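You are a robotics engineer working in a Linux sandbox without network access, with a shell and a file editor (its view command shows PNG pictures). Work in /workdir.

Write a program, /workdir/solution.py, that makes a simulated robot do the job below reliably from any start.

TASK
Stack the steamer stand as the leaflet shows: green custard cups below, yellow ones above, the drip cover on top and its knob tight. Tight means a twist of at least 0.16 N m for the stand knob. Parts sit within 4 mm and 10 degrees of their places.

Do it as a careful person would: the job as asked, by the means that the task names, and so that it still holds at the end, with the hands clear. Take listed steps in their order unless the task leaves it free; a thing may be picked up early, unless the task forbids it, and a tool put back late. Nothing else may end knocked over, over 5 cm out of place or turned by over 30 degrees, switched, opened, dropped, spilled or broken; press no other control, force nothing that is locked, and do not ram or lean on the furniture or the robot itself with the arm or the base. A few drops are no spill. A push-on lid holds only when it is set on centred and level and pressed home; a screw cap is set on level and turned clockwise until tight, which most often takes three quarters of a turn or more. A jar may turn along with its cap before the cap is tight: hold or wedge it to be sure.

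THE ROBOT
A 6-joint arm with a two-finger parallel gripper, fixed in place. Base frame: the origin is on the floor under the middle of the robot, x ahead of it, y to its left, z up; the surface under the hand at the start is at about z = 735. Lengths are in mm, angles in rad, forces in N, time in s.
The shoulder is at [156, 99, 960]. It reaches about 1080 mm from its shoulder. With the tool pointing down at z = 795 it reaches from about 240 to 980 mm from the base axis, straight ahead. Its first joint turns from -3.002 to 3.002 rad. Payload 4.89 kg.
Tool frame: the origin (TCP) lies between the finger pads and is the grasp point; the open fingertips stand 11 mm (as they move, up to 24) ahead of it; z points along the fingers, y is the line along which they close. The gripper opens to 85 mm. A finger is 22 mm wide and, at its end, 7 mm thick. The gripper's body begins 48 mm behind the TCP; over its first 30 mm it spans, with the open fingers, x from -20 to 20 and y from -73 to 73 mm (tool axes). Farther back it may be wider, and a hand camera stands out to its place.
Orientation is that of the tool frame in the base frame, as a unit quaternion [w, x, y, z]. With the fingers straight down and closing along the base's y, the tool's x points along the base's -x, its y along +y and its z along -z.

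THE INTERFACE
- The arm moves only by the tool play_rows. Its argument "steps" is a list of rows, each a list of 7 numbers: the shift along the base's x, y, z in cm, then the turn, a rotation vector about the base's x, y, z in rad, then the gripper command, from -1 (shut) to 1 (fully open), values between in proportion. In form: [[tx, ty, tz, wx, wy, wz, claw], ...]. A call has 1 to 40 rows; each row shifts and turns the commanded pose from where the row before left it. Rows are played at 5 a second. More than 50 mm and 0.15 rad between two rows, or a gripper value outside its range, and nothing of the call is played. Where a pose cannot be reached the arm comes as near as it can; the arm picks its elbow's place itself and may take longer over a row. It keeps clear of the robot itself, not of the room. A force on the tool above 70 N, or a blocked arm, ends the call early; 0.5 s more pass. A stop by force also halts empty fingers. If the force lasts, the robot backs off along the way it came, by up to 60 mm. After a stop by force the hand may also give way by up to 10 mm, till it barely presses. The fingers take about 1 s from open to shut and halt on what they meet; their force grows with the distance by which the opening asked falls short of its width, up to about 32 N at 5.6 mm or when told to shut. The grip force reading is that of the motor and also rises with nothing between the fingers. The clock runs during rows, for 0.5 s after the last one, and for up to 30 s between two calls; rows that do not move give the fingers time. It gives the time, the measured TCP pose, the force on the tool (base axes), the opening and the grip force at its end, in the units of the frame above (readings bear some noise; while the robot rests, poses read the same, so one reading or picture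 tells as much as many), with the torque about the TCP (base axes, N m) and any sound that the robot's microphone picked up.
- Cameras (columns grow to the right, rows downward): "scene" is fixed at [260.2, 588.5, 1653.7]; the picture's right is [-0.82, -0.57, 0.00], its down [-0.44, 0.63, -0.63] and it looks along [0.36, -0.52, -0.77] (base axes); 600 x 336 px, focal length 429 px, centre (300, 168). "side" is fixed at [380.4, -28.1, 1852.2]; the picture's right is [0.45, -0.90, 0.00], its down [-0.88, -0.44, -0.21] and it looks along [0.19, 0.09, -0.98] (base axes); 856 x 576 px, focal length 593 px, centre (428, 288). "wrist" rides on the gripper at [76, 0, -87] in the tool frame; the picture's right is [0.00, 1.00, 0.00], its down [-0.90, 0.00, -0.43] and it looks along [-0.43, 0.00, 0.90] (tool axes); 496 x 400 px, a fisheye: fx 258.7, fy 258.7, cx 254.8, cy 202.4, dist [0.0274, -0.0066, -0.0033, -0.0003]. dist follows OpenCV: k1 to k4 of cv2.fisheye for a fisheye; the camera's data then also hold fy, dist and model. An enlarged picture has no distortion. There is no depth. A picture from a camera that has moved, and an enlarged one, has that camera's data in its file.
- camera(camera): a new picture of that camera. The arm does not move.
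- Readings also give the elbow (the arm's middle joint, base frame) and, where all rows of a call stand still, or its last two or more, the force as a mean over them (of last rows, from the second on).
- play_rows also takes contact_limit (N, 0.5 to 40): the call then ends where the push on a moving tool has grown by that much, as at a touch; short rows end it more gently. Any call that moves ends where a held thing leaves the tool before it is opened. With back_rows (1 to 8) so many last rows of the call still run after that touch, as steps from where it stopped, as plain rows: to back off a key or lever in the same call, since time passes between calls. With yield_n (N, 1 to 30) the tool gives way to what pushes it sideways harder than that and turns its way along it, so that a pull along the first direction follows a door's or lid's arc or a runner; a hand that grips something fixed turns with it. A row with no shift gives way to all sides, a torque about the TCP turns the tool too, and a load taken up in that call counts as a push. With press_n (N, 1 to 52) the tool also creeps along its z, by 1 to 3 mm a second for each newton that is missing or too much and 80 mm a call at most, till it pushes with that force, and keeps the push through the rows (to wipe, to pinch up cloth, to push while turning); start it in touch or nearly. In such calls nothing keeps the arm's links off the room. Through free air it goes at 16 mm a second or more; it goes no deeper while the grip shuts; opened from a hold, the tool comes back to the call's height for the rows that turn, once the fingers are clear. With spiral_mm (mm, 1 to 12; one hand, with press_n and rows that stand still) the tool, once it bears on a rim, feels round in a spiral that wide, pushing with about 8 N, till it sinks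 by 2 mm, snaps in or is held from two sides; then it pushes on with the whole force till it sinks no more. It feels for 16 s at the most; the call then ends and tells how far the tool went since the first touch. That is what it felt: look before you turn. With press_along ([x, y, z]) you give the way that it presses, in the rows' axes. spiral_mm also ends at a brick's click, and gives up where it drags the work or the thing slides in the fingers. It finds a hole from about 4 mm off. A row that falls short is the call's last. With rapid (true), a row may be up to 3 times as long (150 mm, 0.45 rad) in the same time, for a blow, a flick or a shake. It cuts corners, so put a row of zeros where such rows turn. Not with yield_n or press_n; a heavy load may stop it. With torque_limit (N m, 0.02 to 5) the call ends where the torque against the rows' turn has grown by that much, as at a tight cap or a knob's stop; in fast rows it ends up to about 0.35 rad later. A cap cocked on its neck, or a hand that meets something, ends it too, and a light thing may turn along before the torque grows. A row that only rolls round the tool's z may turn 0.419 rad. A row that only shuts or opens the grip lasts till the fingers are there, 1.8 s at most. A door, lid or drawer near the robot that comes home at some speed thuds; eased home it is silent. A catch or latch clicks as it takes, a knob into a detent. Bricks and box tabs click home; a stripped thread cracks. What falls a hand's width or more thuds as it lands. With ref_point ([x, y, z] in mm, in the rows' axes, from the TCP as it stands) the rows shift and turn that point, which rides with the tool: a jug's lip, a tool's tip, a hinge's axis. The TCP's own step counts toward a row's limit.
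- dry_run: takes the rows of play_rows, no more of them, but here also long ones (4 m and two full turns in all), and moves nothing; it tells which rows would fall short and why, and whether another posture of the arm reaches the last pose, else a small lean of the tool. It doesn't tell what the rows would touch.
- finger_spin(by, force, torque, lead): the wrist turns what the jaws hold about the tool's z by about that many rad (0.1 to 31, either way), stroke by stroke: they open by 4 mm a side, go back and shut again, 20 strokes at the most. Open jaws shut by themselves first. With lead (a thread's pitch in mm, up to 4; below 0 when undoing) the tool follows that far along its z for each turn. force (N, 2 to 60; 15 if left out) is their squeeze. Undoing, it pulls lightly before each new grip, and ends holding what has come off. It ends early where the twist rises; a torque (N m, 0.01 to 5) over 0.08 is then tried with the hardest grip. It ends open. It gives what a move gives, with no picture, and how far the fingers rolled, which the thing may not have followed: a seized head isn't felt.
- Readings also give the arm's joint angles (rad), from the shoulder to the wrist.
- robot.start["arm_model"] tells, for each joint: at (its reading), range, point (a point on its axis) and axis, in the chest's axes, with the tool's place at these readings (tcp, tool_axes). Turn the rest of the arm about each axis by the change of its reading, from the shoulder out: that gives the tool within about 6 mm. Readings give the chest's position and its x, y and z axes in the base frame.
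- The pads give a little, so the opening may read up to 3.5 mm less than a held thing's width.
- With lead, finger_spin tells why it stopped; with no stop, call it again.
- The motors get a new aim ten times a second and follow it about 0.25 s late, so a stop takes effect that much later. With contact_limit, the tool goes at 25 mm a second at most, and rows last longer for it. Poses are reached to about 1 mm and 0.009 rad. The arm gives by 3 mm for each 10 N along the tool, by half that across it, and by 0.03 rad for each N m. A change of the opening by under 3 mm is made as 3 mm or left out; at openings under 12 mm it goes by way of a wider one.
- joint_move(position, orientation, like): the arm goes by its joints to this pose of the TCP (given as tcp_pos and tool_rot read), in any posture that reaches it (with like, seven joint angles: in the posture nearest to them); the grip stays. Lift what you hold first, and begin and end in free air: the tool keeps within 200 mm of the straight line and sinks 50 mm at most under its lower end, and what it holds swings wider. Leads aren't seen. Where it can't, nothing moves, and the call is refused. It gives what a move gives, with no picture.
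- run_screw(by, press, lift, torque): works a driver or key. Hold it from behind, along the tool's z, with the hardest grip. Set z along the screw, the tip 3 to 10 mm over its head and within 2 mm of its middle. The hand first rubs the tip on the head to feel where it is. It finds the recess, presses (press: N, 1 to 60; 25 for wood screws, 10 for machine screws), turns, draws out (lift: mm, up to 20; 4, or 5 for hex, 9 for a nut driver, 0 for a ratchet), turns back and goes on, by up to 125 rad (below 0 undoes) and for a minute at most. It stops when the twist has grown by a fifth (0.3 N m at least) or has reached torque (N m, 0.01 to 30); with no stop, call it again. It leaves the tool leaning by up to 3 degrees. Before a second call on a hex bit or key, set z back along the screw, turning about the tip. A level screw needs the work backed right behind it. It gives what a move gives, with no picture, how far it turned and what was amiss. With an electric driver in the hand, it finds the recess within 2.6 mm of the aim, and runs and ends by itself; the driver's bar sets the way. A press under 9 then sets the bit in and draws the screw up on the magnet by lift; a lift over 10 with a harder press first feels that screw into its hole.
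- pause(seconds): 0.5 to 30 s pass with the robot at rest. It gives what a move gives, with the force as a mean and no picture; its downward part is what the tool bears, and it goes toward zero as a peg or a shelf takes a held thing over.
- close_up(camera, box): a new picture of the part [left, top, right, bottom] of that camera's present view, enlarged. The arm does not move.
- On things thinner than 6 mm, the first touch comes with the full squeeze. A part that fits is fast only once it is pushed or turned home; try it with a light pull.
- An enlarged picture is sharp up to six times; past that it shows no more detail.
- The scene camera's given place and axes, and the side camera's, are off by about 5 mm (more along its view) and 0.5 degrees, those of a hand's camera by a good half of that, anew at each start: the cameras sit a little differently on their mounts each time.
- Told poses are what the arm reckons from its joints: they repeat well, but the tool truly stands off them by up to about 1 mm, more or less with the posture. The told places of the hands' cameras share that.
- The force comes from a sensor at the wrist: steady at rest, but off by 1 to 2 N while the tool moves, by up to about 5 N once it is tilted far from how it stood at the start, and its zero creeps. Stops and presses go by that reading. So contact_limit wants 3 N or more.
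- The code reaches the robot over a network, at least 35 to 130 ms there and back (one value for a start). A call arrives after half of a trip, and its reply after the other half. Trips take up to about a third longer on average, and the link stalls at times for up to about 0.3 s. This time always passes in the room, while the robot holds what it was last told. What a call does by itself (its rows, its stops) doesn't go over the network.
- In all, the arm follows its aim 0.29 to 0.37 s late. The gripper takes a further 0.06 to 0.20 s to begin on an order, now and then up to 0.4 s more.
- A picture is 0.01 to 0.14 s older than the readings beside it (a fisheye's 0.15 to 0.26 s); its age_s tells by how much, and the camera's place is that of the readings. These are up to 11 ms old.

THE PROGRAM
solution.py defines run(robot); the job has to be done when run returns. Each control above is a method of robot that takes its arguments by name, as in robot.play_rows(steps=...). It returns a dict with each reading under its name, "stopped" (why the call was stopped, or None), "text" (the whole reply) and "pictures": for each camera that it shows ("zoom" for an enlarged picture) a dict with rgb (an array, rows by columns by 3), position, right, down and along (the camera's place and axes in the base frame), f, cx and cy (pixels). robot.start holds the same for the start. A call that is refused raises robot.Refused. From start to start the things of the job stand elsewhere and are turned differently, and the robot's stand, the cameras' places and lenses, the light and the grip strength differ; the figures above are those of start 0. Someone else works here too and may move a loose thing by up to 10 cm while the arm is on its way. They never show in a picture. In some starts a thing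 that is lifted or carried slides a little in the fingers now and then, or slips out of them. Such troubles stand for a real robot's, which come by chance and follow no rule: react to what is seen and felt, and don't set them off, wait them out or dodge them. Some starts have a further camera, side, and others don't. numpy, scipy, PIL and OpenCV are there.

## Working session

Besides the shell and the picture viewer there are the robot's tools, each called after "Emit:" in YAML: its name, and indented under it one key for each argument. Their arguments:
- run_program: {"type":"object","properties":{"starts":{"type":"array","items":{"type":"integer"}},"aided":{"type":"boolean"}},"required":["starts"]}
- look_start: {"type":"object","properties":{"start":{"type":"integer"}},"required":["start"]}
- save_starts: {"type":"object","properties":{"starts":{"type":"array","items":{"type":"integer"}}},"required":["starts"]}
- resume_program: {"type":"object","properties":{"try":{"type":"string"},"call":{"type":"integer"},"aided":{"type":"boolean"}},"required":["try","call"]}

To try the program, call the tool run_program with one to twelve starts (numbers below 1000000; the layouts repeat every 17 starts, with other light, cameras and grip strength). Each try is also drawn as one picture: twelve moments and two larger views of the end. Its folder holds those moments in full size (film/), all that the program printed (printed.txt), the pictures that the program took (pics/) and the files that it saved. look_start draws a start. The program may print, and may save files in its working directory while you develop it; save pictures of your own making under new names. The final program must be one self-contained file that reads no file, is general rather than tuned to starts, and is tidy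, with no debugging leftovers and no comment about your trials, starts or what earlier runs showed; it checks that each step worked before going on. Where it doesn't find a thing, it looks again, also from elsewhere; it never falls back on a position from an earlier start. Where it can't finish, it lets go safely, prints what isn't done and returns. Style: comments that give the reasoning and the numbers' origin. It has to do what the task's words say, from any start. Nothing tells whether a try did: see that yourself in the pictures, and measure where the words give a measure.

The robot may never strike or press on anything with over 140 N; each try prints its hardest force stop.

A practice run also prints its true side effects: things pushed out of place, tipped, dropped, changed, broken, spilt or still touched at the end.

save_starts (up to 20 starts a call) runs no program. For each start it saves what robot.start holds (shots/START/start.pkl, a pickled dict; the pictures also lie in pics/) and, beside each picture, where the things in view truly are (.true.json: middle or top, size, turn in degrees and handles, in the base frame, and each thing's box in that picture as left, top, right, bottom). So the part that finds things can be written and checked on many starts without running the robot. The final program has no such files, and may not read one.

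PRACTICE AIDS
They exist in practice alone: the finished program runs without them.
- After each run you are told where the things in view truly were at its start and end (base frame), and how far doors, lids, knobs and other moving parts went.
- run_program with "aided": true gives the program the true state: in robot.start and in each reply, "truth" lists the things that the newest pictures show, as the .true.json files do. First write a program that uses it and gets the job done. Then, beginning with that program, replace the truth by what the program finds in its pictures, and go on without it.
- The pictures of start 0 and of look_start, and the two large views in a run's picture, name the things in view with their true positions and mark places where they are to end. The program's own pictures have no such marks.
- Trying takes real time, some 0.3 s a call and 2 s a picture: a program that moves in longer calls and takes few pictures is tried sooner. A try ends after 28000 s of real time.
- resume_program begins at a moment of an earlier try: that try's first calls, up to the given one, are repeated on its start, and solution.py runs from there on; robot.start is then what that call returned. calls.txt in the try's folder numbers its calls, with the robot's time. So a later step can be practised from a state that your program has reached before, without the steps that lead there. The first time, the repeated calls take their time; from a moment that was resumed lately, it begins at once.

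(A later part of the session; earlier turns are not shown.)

```bash
cd /workdir && wc -l src/*.py && cat src/a_parts.py src/b_vision.py
```

```text
  214 src/a_parts.py
  517 src/b_vision.py
  159 src/c_arm.py
   97 src/d_world.py
  641 src/e_job.py
 1628 total
"""Stack the steamer stand in the order of its leaflet and screw the knob tight.

The hand camera does the seeing. Wide pictures tell where the parts lie; in enlarged
ones a part's known outline is fitted to the edges, which gives its pose to a few tenths
of a millimetre. A part is measured on the table just before it is gripped, in the fingers
just before it is set, and on the stand afterwards.

Lengths are in mm and angles in rad. A pose is a 4 x 4 matrix in the base frame; a part's
own frame lies in the middle of its underside, with z up.
"""
from contextlib import suppress
from dataclasses import dataclass
from itertools import product

import cv2
import numpy as np
from scipy.ndimage import gaussian_filter1d, map_coordinates
from scipy.optimize import least_squares
from scipy.spatial.transform import Rotation


# ---------------------------------------------------------------------------- the parts
# All sizes of parts were measured in calibrated close-ups.

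@dataclass(frozen=True)
class Kind:
    name: str
    colour: str
    solids: tuple       # convex pieces, each as (radius, height) rings from the bottom up
    width: float = 0.0  # between the pads
    tips: float = 0.0   # height of the fingertips over the underside, when it is gripped

    @property
    def waist(self):
        """Height of the middle of its topmost piece, which is the one that is gripped."""
        return np.mean([z for r, z in self.solids[-1] if r > 0.49 * self.width])

    @property
    def radius(self):
        return max(r for solid in self.solids for r, _ in solid)

    @property
    def height(self):
        return max(z for solid in self.solids for _, z in solid)


def tube(length):
    return (((10.3, 0), (11, 0.7), (11, length - 0.7), (10.3, length)),)


CUP_SOLIDS = (((18, 0), (20, 2), (20, 14)), ((23.5, 14), (24, 14.5), (24, 28.8), (23, 30)))
SHORT = Kind("short spacer", "black", tube(20), 22, 4)
LONG = Kind("long spacer", "red", tube(30), 22, 10)
GREEN = Kind("green cup", "green", CUP_SOLIDS, 48, 16.5)   # tips stay over the shoulder
YELLOW = Kind("yellow cup", "yellow", CUP_SOLIDS, 48, 16.5)
KNOB = Kind("knob", "black", (((10, 0), (10, 14)), ((15.3, 13.7), (15.3, 25.2), (8, 29))), 31, 11)
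TIER = Kind("cup tier", "steel", (((80, 0), (80, 3)), ((12, 3), (12, 18))), 24, 5)
COVER = Kind("drip cover", "steel",
             (((80, 0), (80, 2.5), (50, 10), (13, 14)), ((13, 14), (13, 30))), 26, 16)
FOOT = Kind("foot", "steel", (((71.2, 0), (71.2, 9), (10, 14)),))
POST = Kind("post", "post", (((5.7, 14), (5.7, 134), (3, 150.5)),))
CUPS = (GREEN, YELLOW)
DISCS = (TIER, COVER, FOOT)
LOOK_ALIKE = {GREEN: YELLOW, YELLOW: GREEN, SHORT: KNOB, KNOB: SHORT}  # from afar

POST_HALF = 4.0       # the post is square, and so is a tier's bore, with 0.3 mm of play a side
SHOULDER = 134.0      # here the square ends and the round, threaded stub begins
POST_TOP = 150.5
HOLE_CIRCLE = 50.0    # the cups' holes lie on the diagonals of the square
HOLE_RADIUS = 20.9
CUP_SHOULDER = 14.0

# The leaflet's steps, each with the height of the part's underside over the table: the sum
# of what lies below it. Cups hang by their shoulder; the cover's rim hangs below its hub.
# The knob is first set on the start of its thread, and then screwed down onto the cover.
STEPS = ([(SHORT, 14), (TIER, 34)] + [(GREEN, 23)] * 4 + [(LONG, 52), (TIER, 82)]
         + [(YELLOW, 71)] * 4 + [(SHORT, 100), (COVER, 109), (KNOB, 145)])
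KNOB_SEAT = 139.0

# The leaflet is an A3 board that leans back on a prop.
LEAFLET_HALF, LEAFLET_HEIGHT, LEAFLET_DEPTH, LEAFLET_LEAN = 212.0, 275.0, 165.0, 0.49


# ---------------------------------------------------------------------------- geometry

def pose_of(position=(0, 0, 0), turn=(0, 0, 0)):
    pose = np.eye(4)
    pose[:3, :3] = Rotation.from_rotvec(turn).as_matrix()
    pose[:3, 3] = position
    return pose


def upright(xy, z, yaw=0.0):
    return pose_of((xy[0], xy[1], z), (0, 0, yaw))


def hand_pose(xy, z, yaw, lean=0.0):
    """Fingers down, closing across the heading `yaw` and leaning toward it; the camera trails."""
    return upright(xy, z, yaw) @ pose_of(turn=(0, np.pi - lean, 0))


def raised(pose, by):
    return pose_of((0, 0, by)) @ pose


def backed(pose, by):
    return pose @ pose_of((0, 0, -by))


def turn_between(a, b):
    return Rotation.from_matrix(b[:3, :3] @ a[:3, :3].T).as_rotvec()


def apply(pose, points):
    return np.asarray(points, float) @ pose[:3, :3].T + pose[:3, 3]


def inverse(pose):
    return np.linalg.inv(pose)


def wrap(angle, period=2 * np.pi):
    return (angle + period / 2) % period - period / 2


def heading(angle):
    return np.array([np.cos(angle), np.sin(angle)])


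def yaw_of(pose):
    """Turn about the vertical, read from the y axis: a hand leans about that axis only."""
    return np.arctan2(-pose[0, 1], pose[1, 1])


def lean_of(hand):
    return np.arctan2(hand[:2, 2] @ heading(yaw_of(hand)), -hand[2, 2])


def tilt_of(part):
    return np.arccos(np.clip(part[2, 2], -1, 1))


def apart(a, b):
    return float(np.hypot(a[0] - b[0], a[1] - b[1]))


def ring(radius, z, count, centre=(0, 0)):
    """Points of a level circle, anticlockwise."""
    a = np.arange(count) * 2 * np.pi / count
    return np.c_[centre[0] + radius * np.cos(a), centre[1] + radius * np.sin(a), np.full(count, z)]


def solid_points(solid, count=48):
    return np.vstack([ring(r, z, count) for r, z in solid])


def part_points(kind):
    """Points all over a part, also across a disc's underside."""
    rings = [circle for solid in kind.solids for circle in solid]
    rings += [(r, 0) for r in np.arange(kind.solids[0][0][0], 0, -14)]
    return np.vstack([ring(r, z, 16 + int(r / 2)) for r, z in rings])


def middle_of(kind, pose):
    return apply(pose, (0, 0, kind.height / 2))


def bottom_of(kind, pose):
    return apply(pose, part_points(kind))[:, 2].min()


def rested(kind, pose, xy, z):
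    """The shift that brings a part's middle over xy and its lowest point to the height z."""
    return pose_of((*(xy[:2] - middle_of(kind, pose)[:2]), z - bottom_of(kind, pose)))


def box_points(low, high, pitch):
    """A lattice over the faces of a box."""
    axes = [np.linspace(a, b, 2 + int(abs(b - a) / pitch)) for a, b in zip(low, high)]
    points = np.array(list(product(*axes)))
    return points[((points == low) | (points == high)).any(1)]


# ---------------------------------------------------------------------------- the hand's shape

FINGER_HALF = 11.5
PALM = 48.0  # the gripper's body begins so far behind the TCP
WIDE = 82.0  # and from here on it is wide enough to meet the post from a cup's hole (by touch)


def tips_ahead(opening):
    """How far the fingertips stand ahead of the TCP; measured by touching the table."""
    return float(np.interp(opening, [22, 32, 48, 60, 85], [24.2, 23.3, 21.3, 18.5, 10.7]))


def finger_boxes(opening):
    """Boxes (low corner, high corner; tool frame) round the pads, fingers, links and palm."""
    half, tip = opening / 2, tips_ahead(opening)
    left = [((-FINGER_HALF, half, tip - 38), (FINGER_HALF, half + 8, tip)),
            ((-8, half + 7, tip - 45), (8, half + 16, tip - 8)),
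            ((-19.5, half - 1, tip - 62), (19.5, half + 24, tip - 40)),
            ((-20, 13, -80), (20, min(73, half + 52), tip - 52))]
    right = [((a[0], -b[1], a[2]), (b[0], -a[1], b[2])) for a, b in left]
    return left + right + [((-20, -40, -80), (20, 40, -PALM))]


def hand_points(opening):
    """Points all over the hand. The fixed cameras show what lies behind the palm:
    a round body, the camera, its bracket and a plug."""
    boxes = finger_boxes(opening) + [((58, -18, -112), (98, 18, -70)),
                                     ((35, -15, -150), (80, 15, -100)),
                                     ((-62, -20, -150), (-35, 20, -WIDE))]
    return np.vstack([box_points(low, high, 9) for low, high in boxes]
                     + [ring(45, z, 24) for z in np.arange(-WIDE, -200, -12)])


# ---------------------------------------------------------------------------- pictures

WOOD = np.array([200.0, 140.0, 101.0])  # the table top under neutral light

# Mixes of red, green and blue that are higher on a part than on all that may lie behind it.
# The post's polished sides mirror the table, so they are darker than the steel round them.
CONTRAST = {"steel": (-0.4, 0, 1), "post": (0.2, 0, -1), "black": (-1, 0, 0),
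            "red": (1, -1.6, 0), "yellow": (0, 1, -1.3), "green": (-0.6, 1, -0.4)}


def camera_pose(picture):
    axes = np.array([picture["right"], picture["down"], picture["along"]], float).T
    return pose_of(picture["position"], Rotation.from_matrix(axes).as_rotvec())


def project(lens, pose, points):
    """Pixels (column, row) of points in the base frame."""
    x, y, z = apply(inverse(pose), np.atleast_2d(points)).T
    if lens.get("model") == "fisheye":
        off = np.hypot(x, y) + 1e-9
        angle = np.minimum(np.arctan2(off, z), 1.4)
        scale = angle * np.polyval([*lens["dist"][::-1], 1], angle ** 2) / off
    else:
        scale = 1 / np.maximum(z, 1.0)
    return np.c_[lens["cx"] + lens["f"] * x * scale,
                 lens["cy"] + lens.get("fy", lens["f"]) * y * scale] - 0.5


def white_balance(rgb):
    """Channel gains that bring the table, the main orange thing in view, to its own colour."""
    pixels = rgb.reshape(-1, 3).astype(float) + 1
    r, g, b = pixels.T
    wood = (r < 250) & (r > 70) & (g < 0.85 * r) & (g > 0.55 * r) & (b < 0.88 * g) & (b > 0.5 * g)
    if wood.mean() < 0.03:
        return np.ones(3)
    return WOOD / WOOD[1] / np.median(pixels[wood] / g[wood, None], axis=0)


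class View:
    """A picture, the pose of its camera, and which of its pixels are hidden by known things."""

    def __init__(self, picture, pose, gains, tool=None):
        self.lens = picture
        # Clipped again after the gains, so that what is burnt out stays white.
        self.rgb = np.minimum(picture["rgb"] * np.float32(gains / min(gains)), 255)
        self.pose, self.tool = pose, tool
        self.hidden = np.zeros(self.rgb.shape[:2], np.uint8)
        if picture.get("model") == "fisheye":  # its corners are black
            v, u = np.indices(self.hidden.shape)
            self.hidden[np.hypot(u - picture["cx"], v - picture["cy"]) > 1.05 * picture["f"]] = 1

    def project(self, points, pose=None):
        return project(self.lens, self.pose if pose is None else pose, points)

    def pixels_per_mm(self, point):
        return self.lens["f"] / np.linalg.norm(point - self.pose[:3, 3])

    def shows(self, pixels):
        rows, columns = self.hidden.shape
        u, v = np.round(pixels).astype(int).T
        inside = (u > 1) & (u < columns - 2) & (v > 1) & (v < rows - 2)
        return inside & (self.hidden[v.clip(0, rows - 1), u.clip(0, columns - 1)] == 0)

    def hide(self, points):
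        """Mark the picture of a convex body as telling nothing."""
        hull = cv2.convexHull(np.round(self.project(points).clip(-9999, 9999)).astype(np.int32))
        cv2.fillConvexPoly(self.hidden, hull, 1)

    def hide_part(self, kind, pose, margin=1.0):
        for solid in kind.solids:
            self.hide(apply(pose, solid_points([(r + margin, z) for r, z in solid])))

    def hide_hand(self, opening):
        for low, high in finger_boxes(opening):
            self.hide(apply(self.tool, box_points(low, high, 15)))

    def colours(self):
        """Masks by material. Ratios of channels, taken against the wood's, ignore shade."""
        r, g, b = (cv2.GaussianBlur(self.rgb, (0, 0), 0.6) + 4).transpose(2, 0, 1)
        greener = np.log(g / r) - np.log(WOOD[1] / WOOD[0])
        bluer = np.log(b / g) - np.log(WOOD[2] / WOOD[1])
        wood = (abs(greener + 0.02) < 0.21) & (abs(greener - 0.5 * bluer) < 0.2) & (bluer > -0.6)
        wood &= r > 0.4 * np.median(r[wood]) if wood.any() else False
        near_sum, near_count = (cv2.blur(np.float32(m), (51, 51)) for m in (r * wood, wood))
        light = (near_sum + 1.5) / (near_count + 0.01)  # of the wood nearby, else 150
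        red = (greener < -0.42) & (bluer > -0.3)
        tinted = (greener - bluer > 0.25) & (greener > 0.05) & (r > 0.25 * light)
        black = (r < np.where(greener > 0.18, 0.7, 0.55) * light) & ~red & ~tinted
        return {"wood": wood & ~black & ~tinted, "black": black, "red": red,
                "green": tinted & (greener > 0.39), "yellow": tinted & (greener <= 0.39),
                "steel": (greener > 0.19) & (bluer > 0.15) & ~black & ~tinted}

    def plan(self, xs, ys, z):
        """The masks as they lie on a level plane, and "seen" for where that plane is in view."""
        x, y = np.meshgrid(xs, ys)
        pixels = self.project(np.c_[x.ravel(), y.ravel(), np.full(x.size, z)])
        eye = self.pose[:3, 3]
        steep = np.hypot(x - eye[0], y - eye[1]) < 1.9 * (eye[2] - z)
        seen = self.shows(pixels).reshape(x.shape) & steep
        grid = pixels.reshape(*x.shape, 2).astype(np.float32)
        plan = {name: seen & (cv2.remap(np.float32(mask), grid, None, cv2.INTER_LINEAR) > 0.5)
                for name, mask in self.colours().items()}
        # Wood that is cut off from the table top is floor, other furniture or in a tier's hole.
        _, labels = cv2.connectedComponents(np.uint8(plan["wood"]))
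        if labels.any():
            plan["wood"] = labels == 1 + np.bincount(labels.ravel())[1:].argmax()
        plan["hole"], plan["seen"] = (labels > 0) & ~plan["wood"], seen
        return plan


# ---------------------------------------------------------------------------- finding parts

CELL = 2.0  # mm to a cell of a plan


@dataclass(eq=False)
class Part:
    """A loose part on the table."""
    kind: Kind
    xy: np.ndarray
    yaw: float = 0.0
    slant: float = 0.0  # how slantwise it was seen, and so how rough its place is
    sure: bool = False  # whether a close-up has told its kind
    failures: int = 0
    seen: View = None   # the picture that it was found in


def share(mask, seen, kernel):
    """At each cell: the share of `mask` in the kernel's seen cells, and the share that is seen."""
    kernel = np.float32(kernel) / kernel.sum()
    hits, known = (cv2.filter2D(np.float32(m), -1, kernel, borderType=cv2.BORDER_CONSTANT)
                   for m in (mask, seen))
    return hits / np.maximum(known, 1e-3), known


def annulus(inner, outer):
    span = np.arange(-int(outer / CELL) - 1, int(outer / CELL) + 2) * CELL
    distance = np.hypot(*np.meshgrid(span, span))
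    return (distance >= inner) & (distance <= outer)


def plan_under(view, z):
    eye = view.pose[:3, 3]
    span = np.arange(-1.7, 1.7, CELL / (eye[2] - z)) * (eye[2] - z)
    return eye[0] + span, eye[1] + span, view.plan(eye[0] + span, eye[1] + span, z)


def rim_score(plan, radius):
    """At each cell: how well a circle round it has steel just inside and wood just outside."""
< truncated lines 373-451 >
...preferred, as glare may bleach a cup's middle; a part that touches
    # something else in the picture still stands out by its own colour.
    for mask in (strange, plan["black"], plan["red"], plan["green"], plan["yellow"]):
        for patch in patches_of(mask):
            near, far = (cv2.dilate(np.uint8(patch), np.ones((n, n))) > 0 for n in (5, 11))
            if (plan["seen"][near].mean() < 0.97 or strange[patch].mean() < 0.75
                    or plan["ground"][far & ~near].mean() < 0.55):
                continue
            rows, columns = np.nonzero(patch)
            offset = np.array([xs[columns].mean(), ys[rows].mean()]) - eye[:2]
            slant = np.linalg.norm(offset) / (eye[2] - z)
            for kind in kinds_by_colour(plan, patch):
                shrink = 1 - 0.6 * kind.height / (eye[2] - z)
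                misfit = abs(np.log(len(rows) * (CELL * shrink) ** 2 / shadow_area(kind, slant)))
                if misfit < (0.5 if kind.colour == "black" else 0.75):  # it may have fallen over
                    guesses.append((misfit + 0.2 * (mask is not strange),
                                    Part(kind, eye[:2] + offset * shrink, slant=slant)))
    for _, part in sorted(guesses, key=lambda guess: guess[0]):
        if all(apart(part.xy, other.xy) > other.kind.radius + 6 for other in found):
            found.append(part)
    return found


def find_parts(view, table):
    """All loose parts that a picture shows, and the plan that they were found in."""
    xs, ys, plan = plan_under(view, table)
    eye = view.pose[:3, 3]
    discs = find_discs(xs, ys, plan)
    plan["ground"] = plan["wood"].copy()  # and the discs, as a part may have dropped onto one
    for disc in discs:
        on_disc = np.hypot(*np.meshgrid(xs - disc.xy[0], ys - disc.xy[1])) < disc.kind.radius + 4
        plan["ground"] |= on_disc & (plan["steel"] | plan["hole"])
        offset, rim = disc.xy - eye[:2], disc.kind.solids[0][1][1]
        disc.slant = np.linalg.norm(offset) / (eye[2] - table)
        disc.xy = disc.xy - offset * rim / (eye[2] - table)  # the rim lies over the table
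    found = discs + find_small(xs, ys, plan, eye, table)
    return [part for part in found if part.slant < 1.3], (xs, ys, plan)


def find_leaflet(xs, ys, wood, seen, table):
    """Pose of the leaflet's lower edge (x along it, y to the back), or None.

    It is a straight edge of the leaflet's length with wood before it and at both its ends,
    which tells it from the wall and from the edges of the table."""
    cell = xs[1] - xs[0]
    span = np.arange(-int(250 / cell), int(250 / cell) + 1) * cell
    x, y = np.meshgrid(span, span)
    best, pose = 0.2, None
    for yaw in np.radians(np.arange(0, 360, 3.0)):
        along, back = x * np.cos(yaw) + y * np.sin(yaw), y * np.cos(yaw) - x * np.sin(yaw)
        edge = abs(along) < LEAFLET_HALF - 5
        score = share(seen & ~wood, np.ones_like(seen), edge & (back > 2) & (back < 25))[0]
        score *= share(wood, seen, edge & (back < -2) & (back > -25))[0]
        for side in (-1, 1):
            end = (abs(side * along - LEAFLET_HALF - 17) < 12) & (back > 0) & (back < 30)
            score *= share(wood, seen, end)[0]
        if score.max() > best:
            row, column = np.unravel_index(score.argmax(), score.shape)
            best, pose = score.max(), upright((xs[column], ys[row]), table, yaw)
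    return pose


# ---------------------------------------------------------------------------- fitting outlines
# An edge model gives points on a part (own frame) and, in the picture, the normals that
# lead from the part's own colour outward.

def normals_of(view, pose, points, tangents, outward):
    pixels = view.project(apply(pose, points))
    along, out = (view.project(apply(pose, points + 0.01 * way)) - pixels
                  for way in (tangents, outward))
    normals = np.c_[along[:, 1], -along[:, 0]] / (np.linalg.norm(along, axis=1)[:, None] + 1e-12)
    return normals * np.sign((normals * out).sum(1))[:, None]


def disc_edges(view, kind, pose):
    """Rims of the upper faces. The walls below them mirror the wood and don't count."""
    circles = [((0, 0), kind.radius, kind.solids[0][1][1], 120, 1)]
    if kind is COVER:
        circles.append(((0, 0), 6.3, 28.8, 20, -1))
    if kind is TIER:
        for a in np.arange(4) * np.pi / 2:
            circles.append((HOLE_CIRCLE * heading(a + np.pi / 4), HOLE_RADIUS, 3, 32, -1))
            circles += [(r * heading(a), 2.4, 3, 6, -1) for r in (28, 42, 56, 70)]  # steam holes
    points = np.vstack([ring(r, z, n, centre) for centre, r, z, n, _ in circles])
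    outward = np.vstack([ring(sign, 0, n) for _, _, _, n, sign in circles])
    return points, normals_of(view, pose, points, np.cross(outward, (0, 0, 1)), outward)


def post_edges(view, kind, pose):
    """The border of those sides of the post that face the camera."""
    eye = apply(inverse(pose), view.pose[:3, 3])
    up = np.array([0.0, 0.0, 1.0])
    edges = []
    for face in ring(1, 0, 4):
        if eye @ face <= POST_HALF:
            continue
        across = np.cross(up, face)
        edges += [(POST_HALF * face + s * across + SHOULDER * up, across, up)
                  for s in np.linspace(-3.5, 3.5, 24)]
        for side in (across, -across):
            if eye @ side <= POST_HALF:
                edges += [(POST_HALF * (face + side) + z * up, up, side)
                          for z in np.linspace(105, SHOULDER - 1, 24)]
    points, tangents, outward = np.array(edges).reshape(-1, 3, 3).transpose(1, 0, 2)
    return points, normals_of(view, pose, points, tangents, outward)


def outline_edges(view, kind, pose):
    """The silhouette of a turned part: its pieces' hulls, where no other piece covers them."""
    pieces = []
    for solid in kind.solids:
        points = solid_points(solid, 96)
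        pixels = np.float32(view.project(apply(pose, points)))
        order = cv2.convexHull(pixels, returnPoints=False)[:, 0]
        pieces.append((points[order], pixels[order]))
    all_points, all_normals = [], []
    for points, pixels in pieces:
        closed, steps = np.vstack([points, points[:1]]), np.roll(pixels, -1, 0) - pixels
        way = np.r_[0, np.cumsum(np.linalg.norm(steps, axis=1))]
        at = np.linspace(0, way[-1], 120, endpoint=False)
        samples = np.array([np.interp(at, way, c) for c in closed.T]).T
        tangents = steps[np.searchsorted(way, at, "right") - 1]
        normals = np.c_[tangents[:, 1], -tangents[:, 0]] / np.linalg.norm(tangents, axis=1)[:, None]
        seen_at = view.project(apply(pose, samples))
        normals *= np.sign(((seen_at - pixels.mean(0)) * normals).sum(1))[:, None]
        free = [all(other is pixels or cv2.pointPolygonTest(other, tuple(p), True) < -1
                    for _, other in pieces) for p in seen_at]
        if kind in CUPS and tilt_of(pose) > 2.7:  # the wall of one on its head mirrors the table
            free &= samples[:, 2] < CUP_SHOULDER + 1
        all_points.append(samples[free])
        all_normals.append(normals[free])
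    return np.vstack(all_points), np.vstack(all_normals)


@dataclass
class Fit:
    pose: np.ndarray
    quality: float       # share of the outline in view that lies on an edge
    points: np.ndarray   # these are the points that do, with their edges and normals
    edges: np.ndarray
    normals: np.ndarray

    def good(self, least=0.55):
        return self.quality > least and len(self.points) >= 25


def search_edges(view, image, pixels, normals, span):
    """The steepest fall of the image along each normal, within `span` pixels."""
    steps = np.arange(-span - 3, span + 3.1, 0.5)
    line = pixels[:, None] + steps[None, :, None] * normals[:, None]
    profile = map_coordinates(image, [line[..., 1], line[..., 0]], order=1, mode="nearest")
    blur = max(2.0, span / 5)
    fall = -gaussian_filter1d(profile, blur, axis=1, order=1) * blur * 2.5  # height of a step
    fall *= view.shows(line.reshape(-1, 2)).reshape(fall.shape)
    peak = fall[:, 5:-5].argmax(1) + 5
    before, top, after = (fall[np.arange(len(pixels)), peak + k] for k in (-1, 0, 1))
    shift = ((before - after) / np.minimum(before - 2 * top + after, -1e-9)).clip(-1, 1)
    return pixels + (steps[peak] + 0.25 * shift)[:, None] * normals, top > 7  # over the grain


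def fit_pose(view, kind, start, spread, search=4.0, frame=None):
    """Fit a part's outline to the picture, beginning at the pose `start`.

    `spread` tells how far the pose may be off: three shifts and three turns, along and about
    the axes of `frame` (by default the base's, through the part). Edges are sought up to
    `search` mm away at first, and ever nearer as the fit settles."""
    model = disc_edges if kind in DISCS else post_edges if kind is POST else outline_edges
    image = cv2.GaussianBlur(view.rgb @ np.float32(CONTRAST[kind.colour]), (0, 0), 0.8)
    frame = pose_of(start[:3, 3]) if frame is None else frame
    spread = np.maximum(spread, 1e-6)
    local = inverse(frame) @ start
    scale = view.pixels_per_mm(apply(start, (0, 0, SHOULDER if kind is POST else 10)))
    near = max(1.3 if kind is KNOB else 0.35, 0.8 / scale)  # the knob's lobes swing by 1 mm

    def posed(x):
        return frame @ pose_of(x[:3] * spread[:3], x[3:] * spread[3:]) @ local

    x = np.zeros(6)
    for span in np.geomspace(max(search, 2 * near), 2 * near, 6):
        points, normals = model(view, kind, posed(x))
        pixels = view.project(apply(posed(x), points))
        shown = view.shows(pixels)
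        if shown.sum() < 12:
            return Fit(start, 0.0, points[:0], pixels[:0], normals[:0])
        edges, found = search_edges(view, image, pixels[shown], normals[shown], span * scale)
        points, normals, edges = points[shown][found], normals[shown][found], edges[found]

        def misses(x):
            return ((view.project(apply(posed(x), points)) - edges) * normals).sum(1) / scale

        # Neighbouring edge points err alike, so all together count as 20 good to 0.1 mm.
        trust = 20 / 0.1 ** 2 / shown.sum()
        slopes = np.array([misses(x + 1e-3 * d) - misses(x) for d in np.eye(6)]).T / 1e-3
        for _ in range(5):
            miss = misses(x)
            weighted = slopes.T * trust / (1 + (miss / (0.3 * span)) ** 2) ** 2
            x = x - np.linalg.solve(weighted @ slopes + np.eye(6), weighted @ miss + x)
    on = abs(misses(x)) < near
    return Fit(posed(x), on.sum() / shown.sum(), points[on], edges[on], normals[on])


def fit_standing(view, kind, rough):
    fit = fit_pose(view, kind, rough, (6, 6, 0.7, 0, 0, 0.1 * (kind is TIER)), 8)
    # An outline of the wrong size fits too, but only over the table or sunk into it.
    # A cup has no such twin, and counts as standing on a tier's plate as well.
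    over = fit.pose[2, 3] - rough[2, 3]
    return [(fit.quality, fit)] if -2 < over < (4 if kind in CUPS else 2) else []


def fit_fallen(view, kind, rough):
    """A part that was dropped may lie any way up, on the table or on something else."""
    table, ways, fits = rough[2, 3], np.arange(12) * np.pi / 6, []
    if kind in DISCS:  # flat, or with one side on a cup
        turns = [(0, 0), *product(ways, (0.2,))]
    else:  # upright, on its head, on its side, or propped on its two rims
        turns = [(0, 0), (0, np.pi), *product(ways, (np.pi / 2, 1.2))]
    for (way, tilt), (height, leeway) in product(turns, ((0, 0.7), (8, 8))):
        pose = rough @ pose_of(turn=(*tilt * heading(way), 0))
        pose = rested(kind, pose, rough[:2, 3], table + height) @ pose
        rock = 0 if tilt == np.pi and not height else 0.15
        fit = fit_pose(view, kind, pose, (6, 6, leeway, rock, rock, 0.25), 10,
                       pose_of(middle_of(kind, pose)))
        over = bottom_of(kind, fit.pose) - table
        if -2 < over < 35:  # more freedom always fits better, so it has a price
            fits.append((fit.quality - 0.1 * (over > 2) - 0.05 * (rock > 0), fit))
    return fits


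def fit_held(view, kind, held):
    """Between the pads a part may slide down by several mm, and roll a little as it does."""
    spread = (0.4, 0.3, 3, 0, 0, 0.05 * (kind is TIER))
    fits = [fit_pose(view, kind, view.tool @ raised(held, slide), spread, 3, view.tool)
            for slide in (0, 4, 8)]
    return max(fits, key=lambda fit: fit.quality)


def cup_kind(view, pose):
    """By the edge that is uppermost, which glare doesn't bleach: the ratio of green to red
    is 1.25 on a green cup and 0.75 on a yellow one."""
    points = apply(pose, np.vstack([ring(22, 29.5, 60), ring(19, 1, 60)]))
    pixels = view.project(points[points[:, 2].argsort()[-60:]])
    u, v = np.round(pixels[view.shows(pixels)]).astype(int).T
    return GREEN if np.median(view.rgb[v, u, 1] - view.rgb[v, u, 0]) > 0 else YELLOW


def identify(view, guess, rough):
    """The kind of a loose part, its fit, and whether it stands on the table; or None."""
    for fitter in (fit_standing, fit_fallen):
        # A cup's wall, a third of its outline, may mirror the table and show no edge.
        found = [(score, kind, fit) for kind in (guess, LOOK_ALIKE.get(guess)) if kind
                 for score, fit in fitter(view, kind, rough)
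                 if (fit.good() and cup_kind(view, fit.pose) is kind if kind in CUPS
                     else fit.good(0.75))]
        if found:
            _, kind, fit = max(found, key=lambda entry: entry[0])
            return kind, fit, fitter is fit_standing
    return None


def fit_post(view, foot):
    """The post, whose place is known from the foot and whose turn is tried all round."""
    fits = [fit_pose(view, POST, upright(foot[:2, 3], foot[2, 3], yaw),
                     (0.7, 0.7, 0.5, 0, 0, 0.2), 1.5) for yaw in np.radians(np.arange(0, 90, 10))]
    return max(fits, key=lambda fit: fit.quality)


def solve_mount(shots, table):
    """Correction of the hand camera's told pose, from one tier seen with several turns of the hand.

    An error of the mount turns with the hand while the tier stays, which tells the two apart."""
    first = shots[0][1].pose
    tier = upright(first[:2, 3], table, yaw_of(first))
    # Mount: as the robot's data sheet has it. Tier: flat on the table, whose height is known.
    spread = np.array([3, 3, 3, 0.006, 0.006, 0.006, 10, 10, 0.2, 0.003, 0.003, 0.1])

    def misses(x):
        mount, shift = (pose_of(v[:3], v[3:]) for v in np.split(x * spread, 2))
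        parts = [x]
        for view, fit in shots:
            pixels = view.project(apply(tier @ shift, fit.points), view.pose @ mount)
            miss = ((pixels - fit.edges) * fit.normals).sum(1) / view.pixels_per_mm(tier[:3, 3])
            parts.append(miss / 0.1 * np.sqrt(20 / len(miss)))
        return np.concatenate(parts)

    result = least_squares(misses, np.zeros(12))
    x = result.x * spread
    error = np.sqrt(np.sum(result.fun[12:] ** 2) / (20 * len(shots))) * 0.1
    return pose_of(x[:3], x[3:6]), error
```

```bash
cd /workdir && sed -n 152,245p src/b_vision.py; cat src/d_world.py
```

```text
    inside, known = share(plan["steel"], plan["seen"], annulus(radius - 6, radius - 1))
    outside, _ = share(plan["wood"], plan["seen"], annulus(radius + 2, radius + 7))
    return inside * outside * (known > 0.7)


def propped_score(plan):
    """The same for a disc with one side on a cup: it looks oval, and up to a fifth larger."""
    middles = np.zeros_like(plan["steel"])
    steel = cv2.morphologyEx(np.uint8(plan["steel"]), cv2.MORPH_OPEN, np.ones((2, 2), np.uint8))
    for contour in cv2.findContours(steel, cv2.RETR_EXTERNAL, cv2.CHAIN_APPROX_NONE)[0]:
        radius = np.sqrt(cv2.contourArea(cv2.convexHull(contour)) / np.pi)
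        (column, row), outer = cv2.minEnclosingCircle(contour)
        if 0.97 < radius * CELL / TIER.radius < 1.22 and outer < 1.13 * radius:
            middles[round(row), round(column)] = True
    outside, known = share(plan["wood"], plan["seen"], annulus(100, 105))
    return middles * outside * (known > 0.55)


def find_discs(xs, ys, plan):
    """The foot, the cover and the tiers. The foot is smaller; a tier shows wood in its holes."""
    scores = np.array([rim_score(plan, FOOT.radius), rim_score(plan, TIER.radius),
                       propped_score(plan).clip(0, 0.63)])  # it counts last
    x, y = np.meshgrid(xs, ys)
    found = []
    while scores.max() > 0.62:
        large, row, column = np.unravel_index(scores.argmax(), scores.shape)
        xy = np.array([xs[column], ys[row]])
        distance = np.hypot(x - xy[0], y - xy[1])
        scores[:, distance < 100] = 0
        band = plan["seen"] & (abs(distance - HOLE_CIRCLE) < 12)
        holes = band & ~plan["steel"]
        if holes.sum() < 0.25 * band.sum():
            found.append(Part(COVER if large else FOOT, xy))
        elif large:
            # Four holes make a fourth harmonic round the hub; its phase is their turn.
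            phase = np.angle(np.exp(4j * np.arctan2(y[holes] - xy[1], x[holes] - xy[0])).sum())
            found.append(Part(TIER, xy, phase / 4 + np.pi / 4))
    return found


def shadow_area(kind, slant):
    """Area of a small part's picture on the table, seen at this tangent from the vertical."""
    tall = kind.height * {KNOB: 0.6, GREEN: 0.7, YELLOW: 0.7}.get(kind, 1.0)
    blur = 0.8 if kind.colour == "black" else 1.05  # light spreads into what is dark
    return blur * (np.pi * kind.radius ** 2 + 2 * kind.radius * tall * slant)


def patches_of(mask):
    """The convex hulls of a mask's patches. One that may be two cups comes also as halves."""
    mask = cv2.morphologyEx(np.uint8(mask), cv2.MORPH_OPEN, np.ones((3, 3), np.uint8))
    for contour in cv2.findContours(mask, cv2.RETR_LIST, cv2.CHAIN_APPROX_NONE)[0]:
        hull = cv2.convexHull(contour)
        cups = cv2.contourArea(hull) * CELL ** 2 / (np.pi * GREEN.radius ** 2)
        if 0.08 < cups < 4:
            patch = cv2.fillConvexPoly(np.zeros_like(mask), hull, 1) > 0
            yield patch
            if cups > 1.9:
                cells = np.argwhere(patch) - np.argwhere(patch).mean(0)
                half = patch.copy()
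                half[patch] = cells @ np.linalg.svd(cells, full_matrices=False)[2][0] > 0
                yield from (half, patch & ~half)


def kinds_by_colour(plan, patch):
    part = {name: plan[name][patch].mean() for name in ("black", "red", "green", "yellow")}
    if part["red"] > 0.3:
        return [LONG]
    if part["black"] > 0.5:
        return [SHORT, KNOB]
    if part["green"] + part["yellow"] > 0.1:
        return [GREEN if part["green"] > 0.03 else YELLOW]
    return []


def find_small(xs, ys, plan, eye, z):
    """Cups, spacers and the knob: patches of their size and colour, with ground round them."""
    guesses, found = [], []
    strange = plan["seen"] & ~plan["ground"]
    # Whole patches are preferred, as glare may bleach a cup's middle; a part that touches
    # something else in the picture still stands out by its own colour.
    for mask in (strange, plan["black"], plan["red"], plan["green"], plan["yellow"]):
        for patch in patches_of(mask):
            near, far = (cv2.dilate(np.uint8(patch), np.ones((n, n))) > 0 for n in (5, 11))
            if (plan["seen"][near].mean() < 0.97 or strange[patch].mean() < 0.75
                    or plan["ground"][far & ~near].mean() < 0.55):
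                continue
            rows, columns = np.nonzero(patch)
            offset = np.array([xs[columns].mean(), ys[rows].mean()]) - eye[:2]
            slant = np.linalg.norm(offset) / (eye[2] - z)
            for kind in kinds_by_colour(plan, patch):
                shrink = 1 - 0.6 * kind.height / (eye[2] - z)
                misfit = abs(np.log(len(rows) * (CELL * shrink) ** 2 / shadow_area(kind, slant)))
                if misfit < (0.5 if kind.colour == "black" else 0.75):  # it may have fallen over
                    guesses.append((misfit + 0.2 * (mask is not strange),


# ---------------------------------------------------------------------------- the table

class World:
    """What is known to be where."""

    PITCH = 6.0  # mm to a cell of the table's map

    def __init__(self):
        self.table = 735.0   # as the task gives it, until the fingers have touched it
        self.loose = []
        self.newest = None   # the last wide picture
        self.leaflet = None
        self.stand = None    # pose of the foot, turned as the post is
        self.stack = []      # (kind, pose on the stand) of what has been set
        self.doubt = 0.0     # how far the stand may be from there
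        self.xs = self.ys = np.arange(-1300, 1300, self.PITCH)
        # Cells that have been in view, that have ever shown wood, and that did so last time.
        self.seen, self.wood, self.bare = np.zeros((3, len(self.ys), len(self.xs)), bool)

    def on_stand(self):
        if self.stand is None:
            return []
        return [(kind, self.stand @ pose)
                for kind, pose in [(FOOT, np.eye(4)), (POST, np.eye(4))] + self.stack]

    def take_in(self, view):
        """Bring the map and the list of loose parts up to date with a wide picture."""
        for kind, pose in self.on_stand():
            view.hide_part(kind, pose, 3)
        coarse = view.plan(self.xs, self.ys, self.table)
        self.wood |= coarse["wood"]
        self.seen |= coarse["seen"]
        self.bare = np.where(coarse["seen"], coarse["wood"], self.bare)
        found, (xs, ys, plan) = find_parts(view, self.table)
        eye = view.pose[:3, 3]
        for old in list(self.loose):
            place = np.hypot(*np.meshgrid(xs - old.xy[0], ys - old.xy[1])) < old.kind.radius + 8
            steep = apart(old.xy, eye) < 1.2 * (eye[2] - self.table)  # else steel mirrors wood
            if steep and plan["wood" if old.kind in DISCS else "ground"][place].mean() > 0.93:
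                self.loose.remove(old)
        self.newest = view
        for new in found:
            new.seen = view
            twins = [old for old in self.loose if (old.kind in DISCS) == (new.kind in DISCS)
                     and apart(old.xy, new.xy) < 1.3 * max(old.kind.radius, new.kind.radius) + 6]
            for old in twins:
                if old.sure and new.kind in (old.kind, LOOK_ALIKE.get(old.kind)):
                    new.kind, new.sure = old.kind, True
                elif {old.kind, new.kind} == set(CUPS):
                    old.kind = new.kind = GREEN  # glare bleaches green to yellow, not the reverse
                new.failures, old.seen = max(new.failures, old.failures), view
            if all(new.slant < max(old.slant, 0.9) or apart(old.xy, new.xy) > 15 for old in twins):
                self.loose = [old for old in self.loose if old not in twins] + [new]

    def beside(self, part):
        """The other loose parts that leave too little room for a finger, nearest first."""
        def gap(other):
            return apart(other.xy, part.xy) - other.kind.radius - part.kind.radius

        return sorted((p for p in self.loose if p is not part and gap(p) < 35), key=gap)

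    def gaps(self, points, but=None):
        """Distance of each point from all that stands on the table; parts count as cylinders."""
        things = [(kind, pose, self.doubt) for kind, pose in self.on_stand()]
        things += [(part.kind, upright(part.xy, self.table), 0)
                   for part in self.loose if part is not but]
        gaps = np.full(len(points), 200.0)
        for kind, pose, doubt in things:
            beside = np.hypot(*(points[:, :2] - pose[:2, 3]).T) - doubt
            if beside.min() < kind.radius + 100:
                for radius, top in (circle for solid in kind.solids for circle in solid[1:]):
                    out, over = beside - radius, points[:, 2] - pose[2, 3] - top
                    gaps = np.minimum(gaps, np.hypot(out.clip(0), over.clip(0)))
        if self.leaflet is not None:
            x, y, z = apply(inverse(self.leaflet), points).T
            before = z * np.sin(LEAFLET_LEAN) - y * np.cos(LEAFLET_LEAN)
            gaps = np.minimum(gaps, np.max([abs(x) - LEAFLET_HALF, before, y - LEAFLET_DEPTH,
                                            z - LEAFLET_HEIGHT], axis=0) - 4)  # its place is rough
        return gaps

    def free_spots(self, kind, arm):
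        """Bare places for a part, within easy reach: roomy and near ones first."""
        x, y = np.meshgrid(self.xs, self.ys)
        bare = self.bare.copy()
        for xy, radius in ([(part.xy, part.kind.radius) for part in self.loose]
                           + [(self.stand[:2, 3], TIER.radius + 40 + self.doubt)]):
            bare &= np.hypot(x - xy[0], y - xy[1]) > radius
        room = cv2.distanceTransform(np.uint8(bare), cv2.DIST_L2, 5) * self.PITCH - kind.radius
        radius, here = np.hypot(x - arm.centre[0], y - arm.centre[1]), arm.pose[:2, 3]
        score = np.minimum(room, 45) - 0.05 * np.hypot(x - here[0], y - here[1])
        score[(radius < 380) | (radius > 800) | (room < 8)] = -np.inf
        while np.isfinite(score.max()):
            xy = np.array([x.flat[score.argmax()], y.flat[score.argmax()]])
            score[np.hypot(x - xy[0], y - xy[1]) < 40] = -np.inf
            yield xy
```

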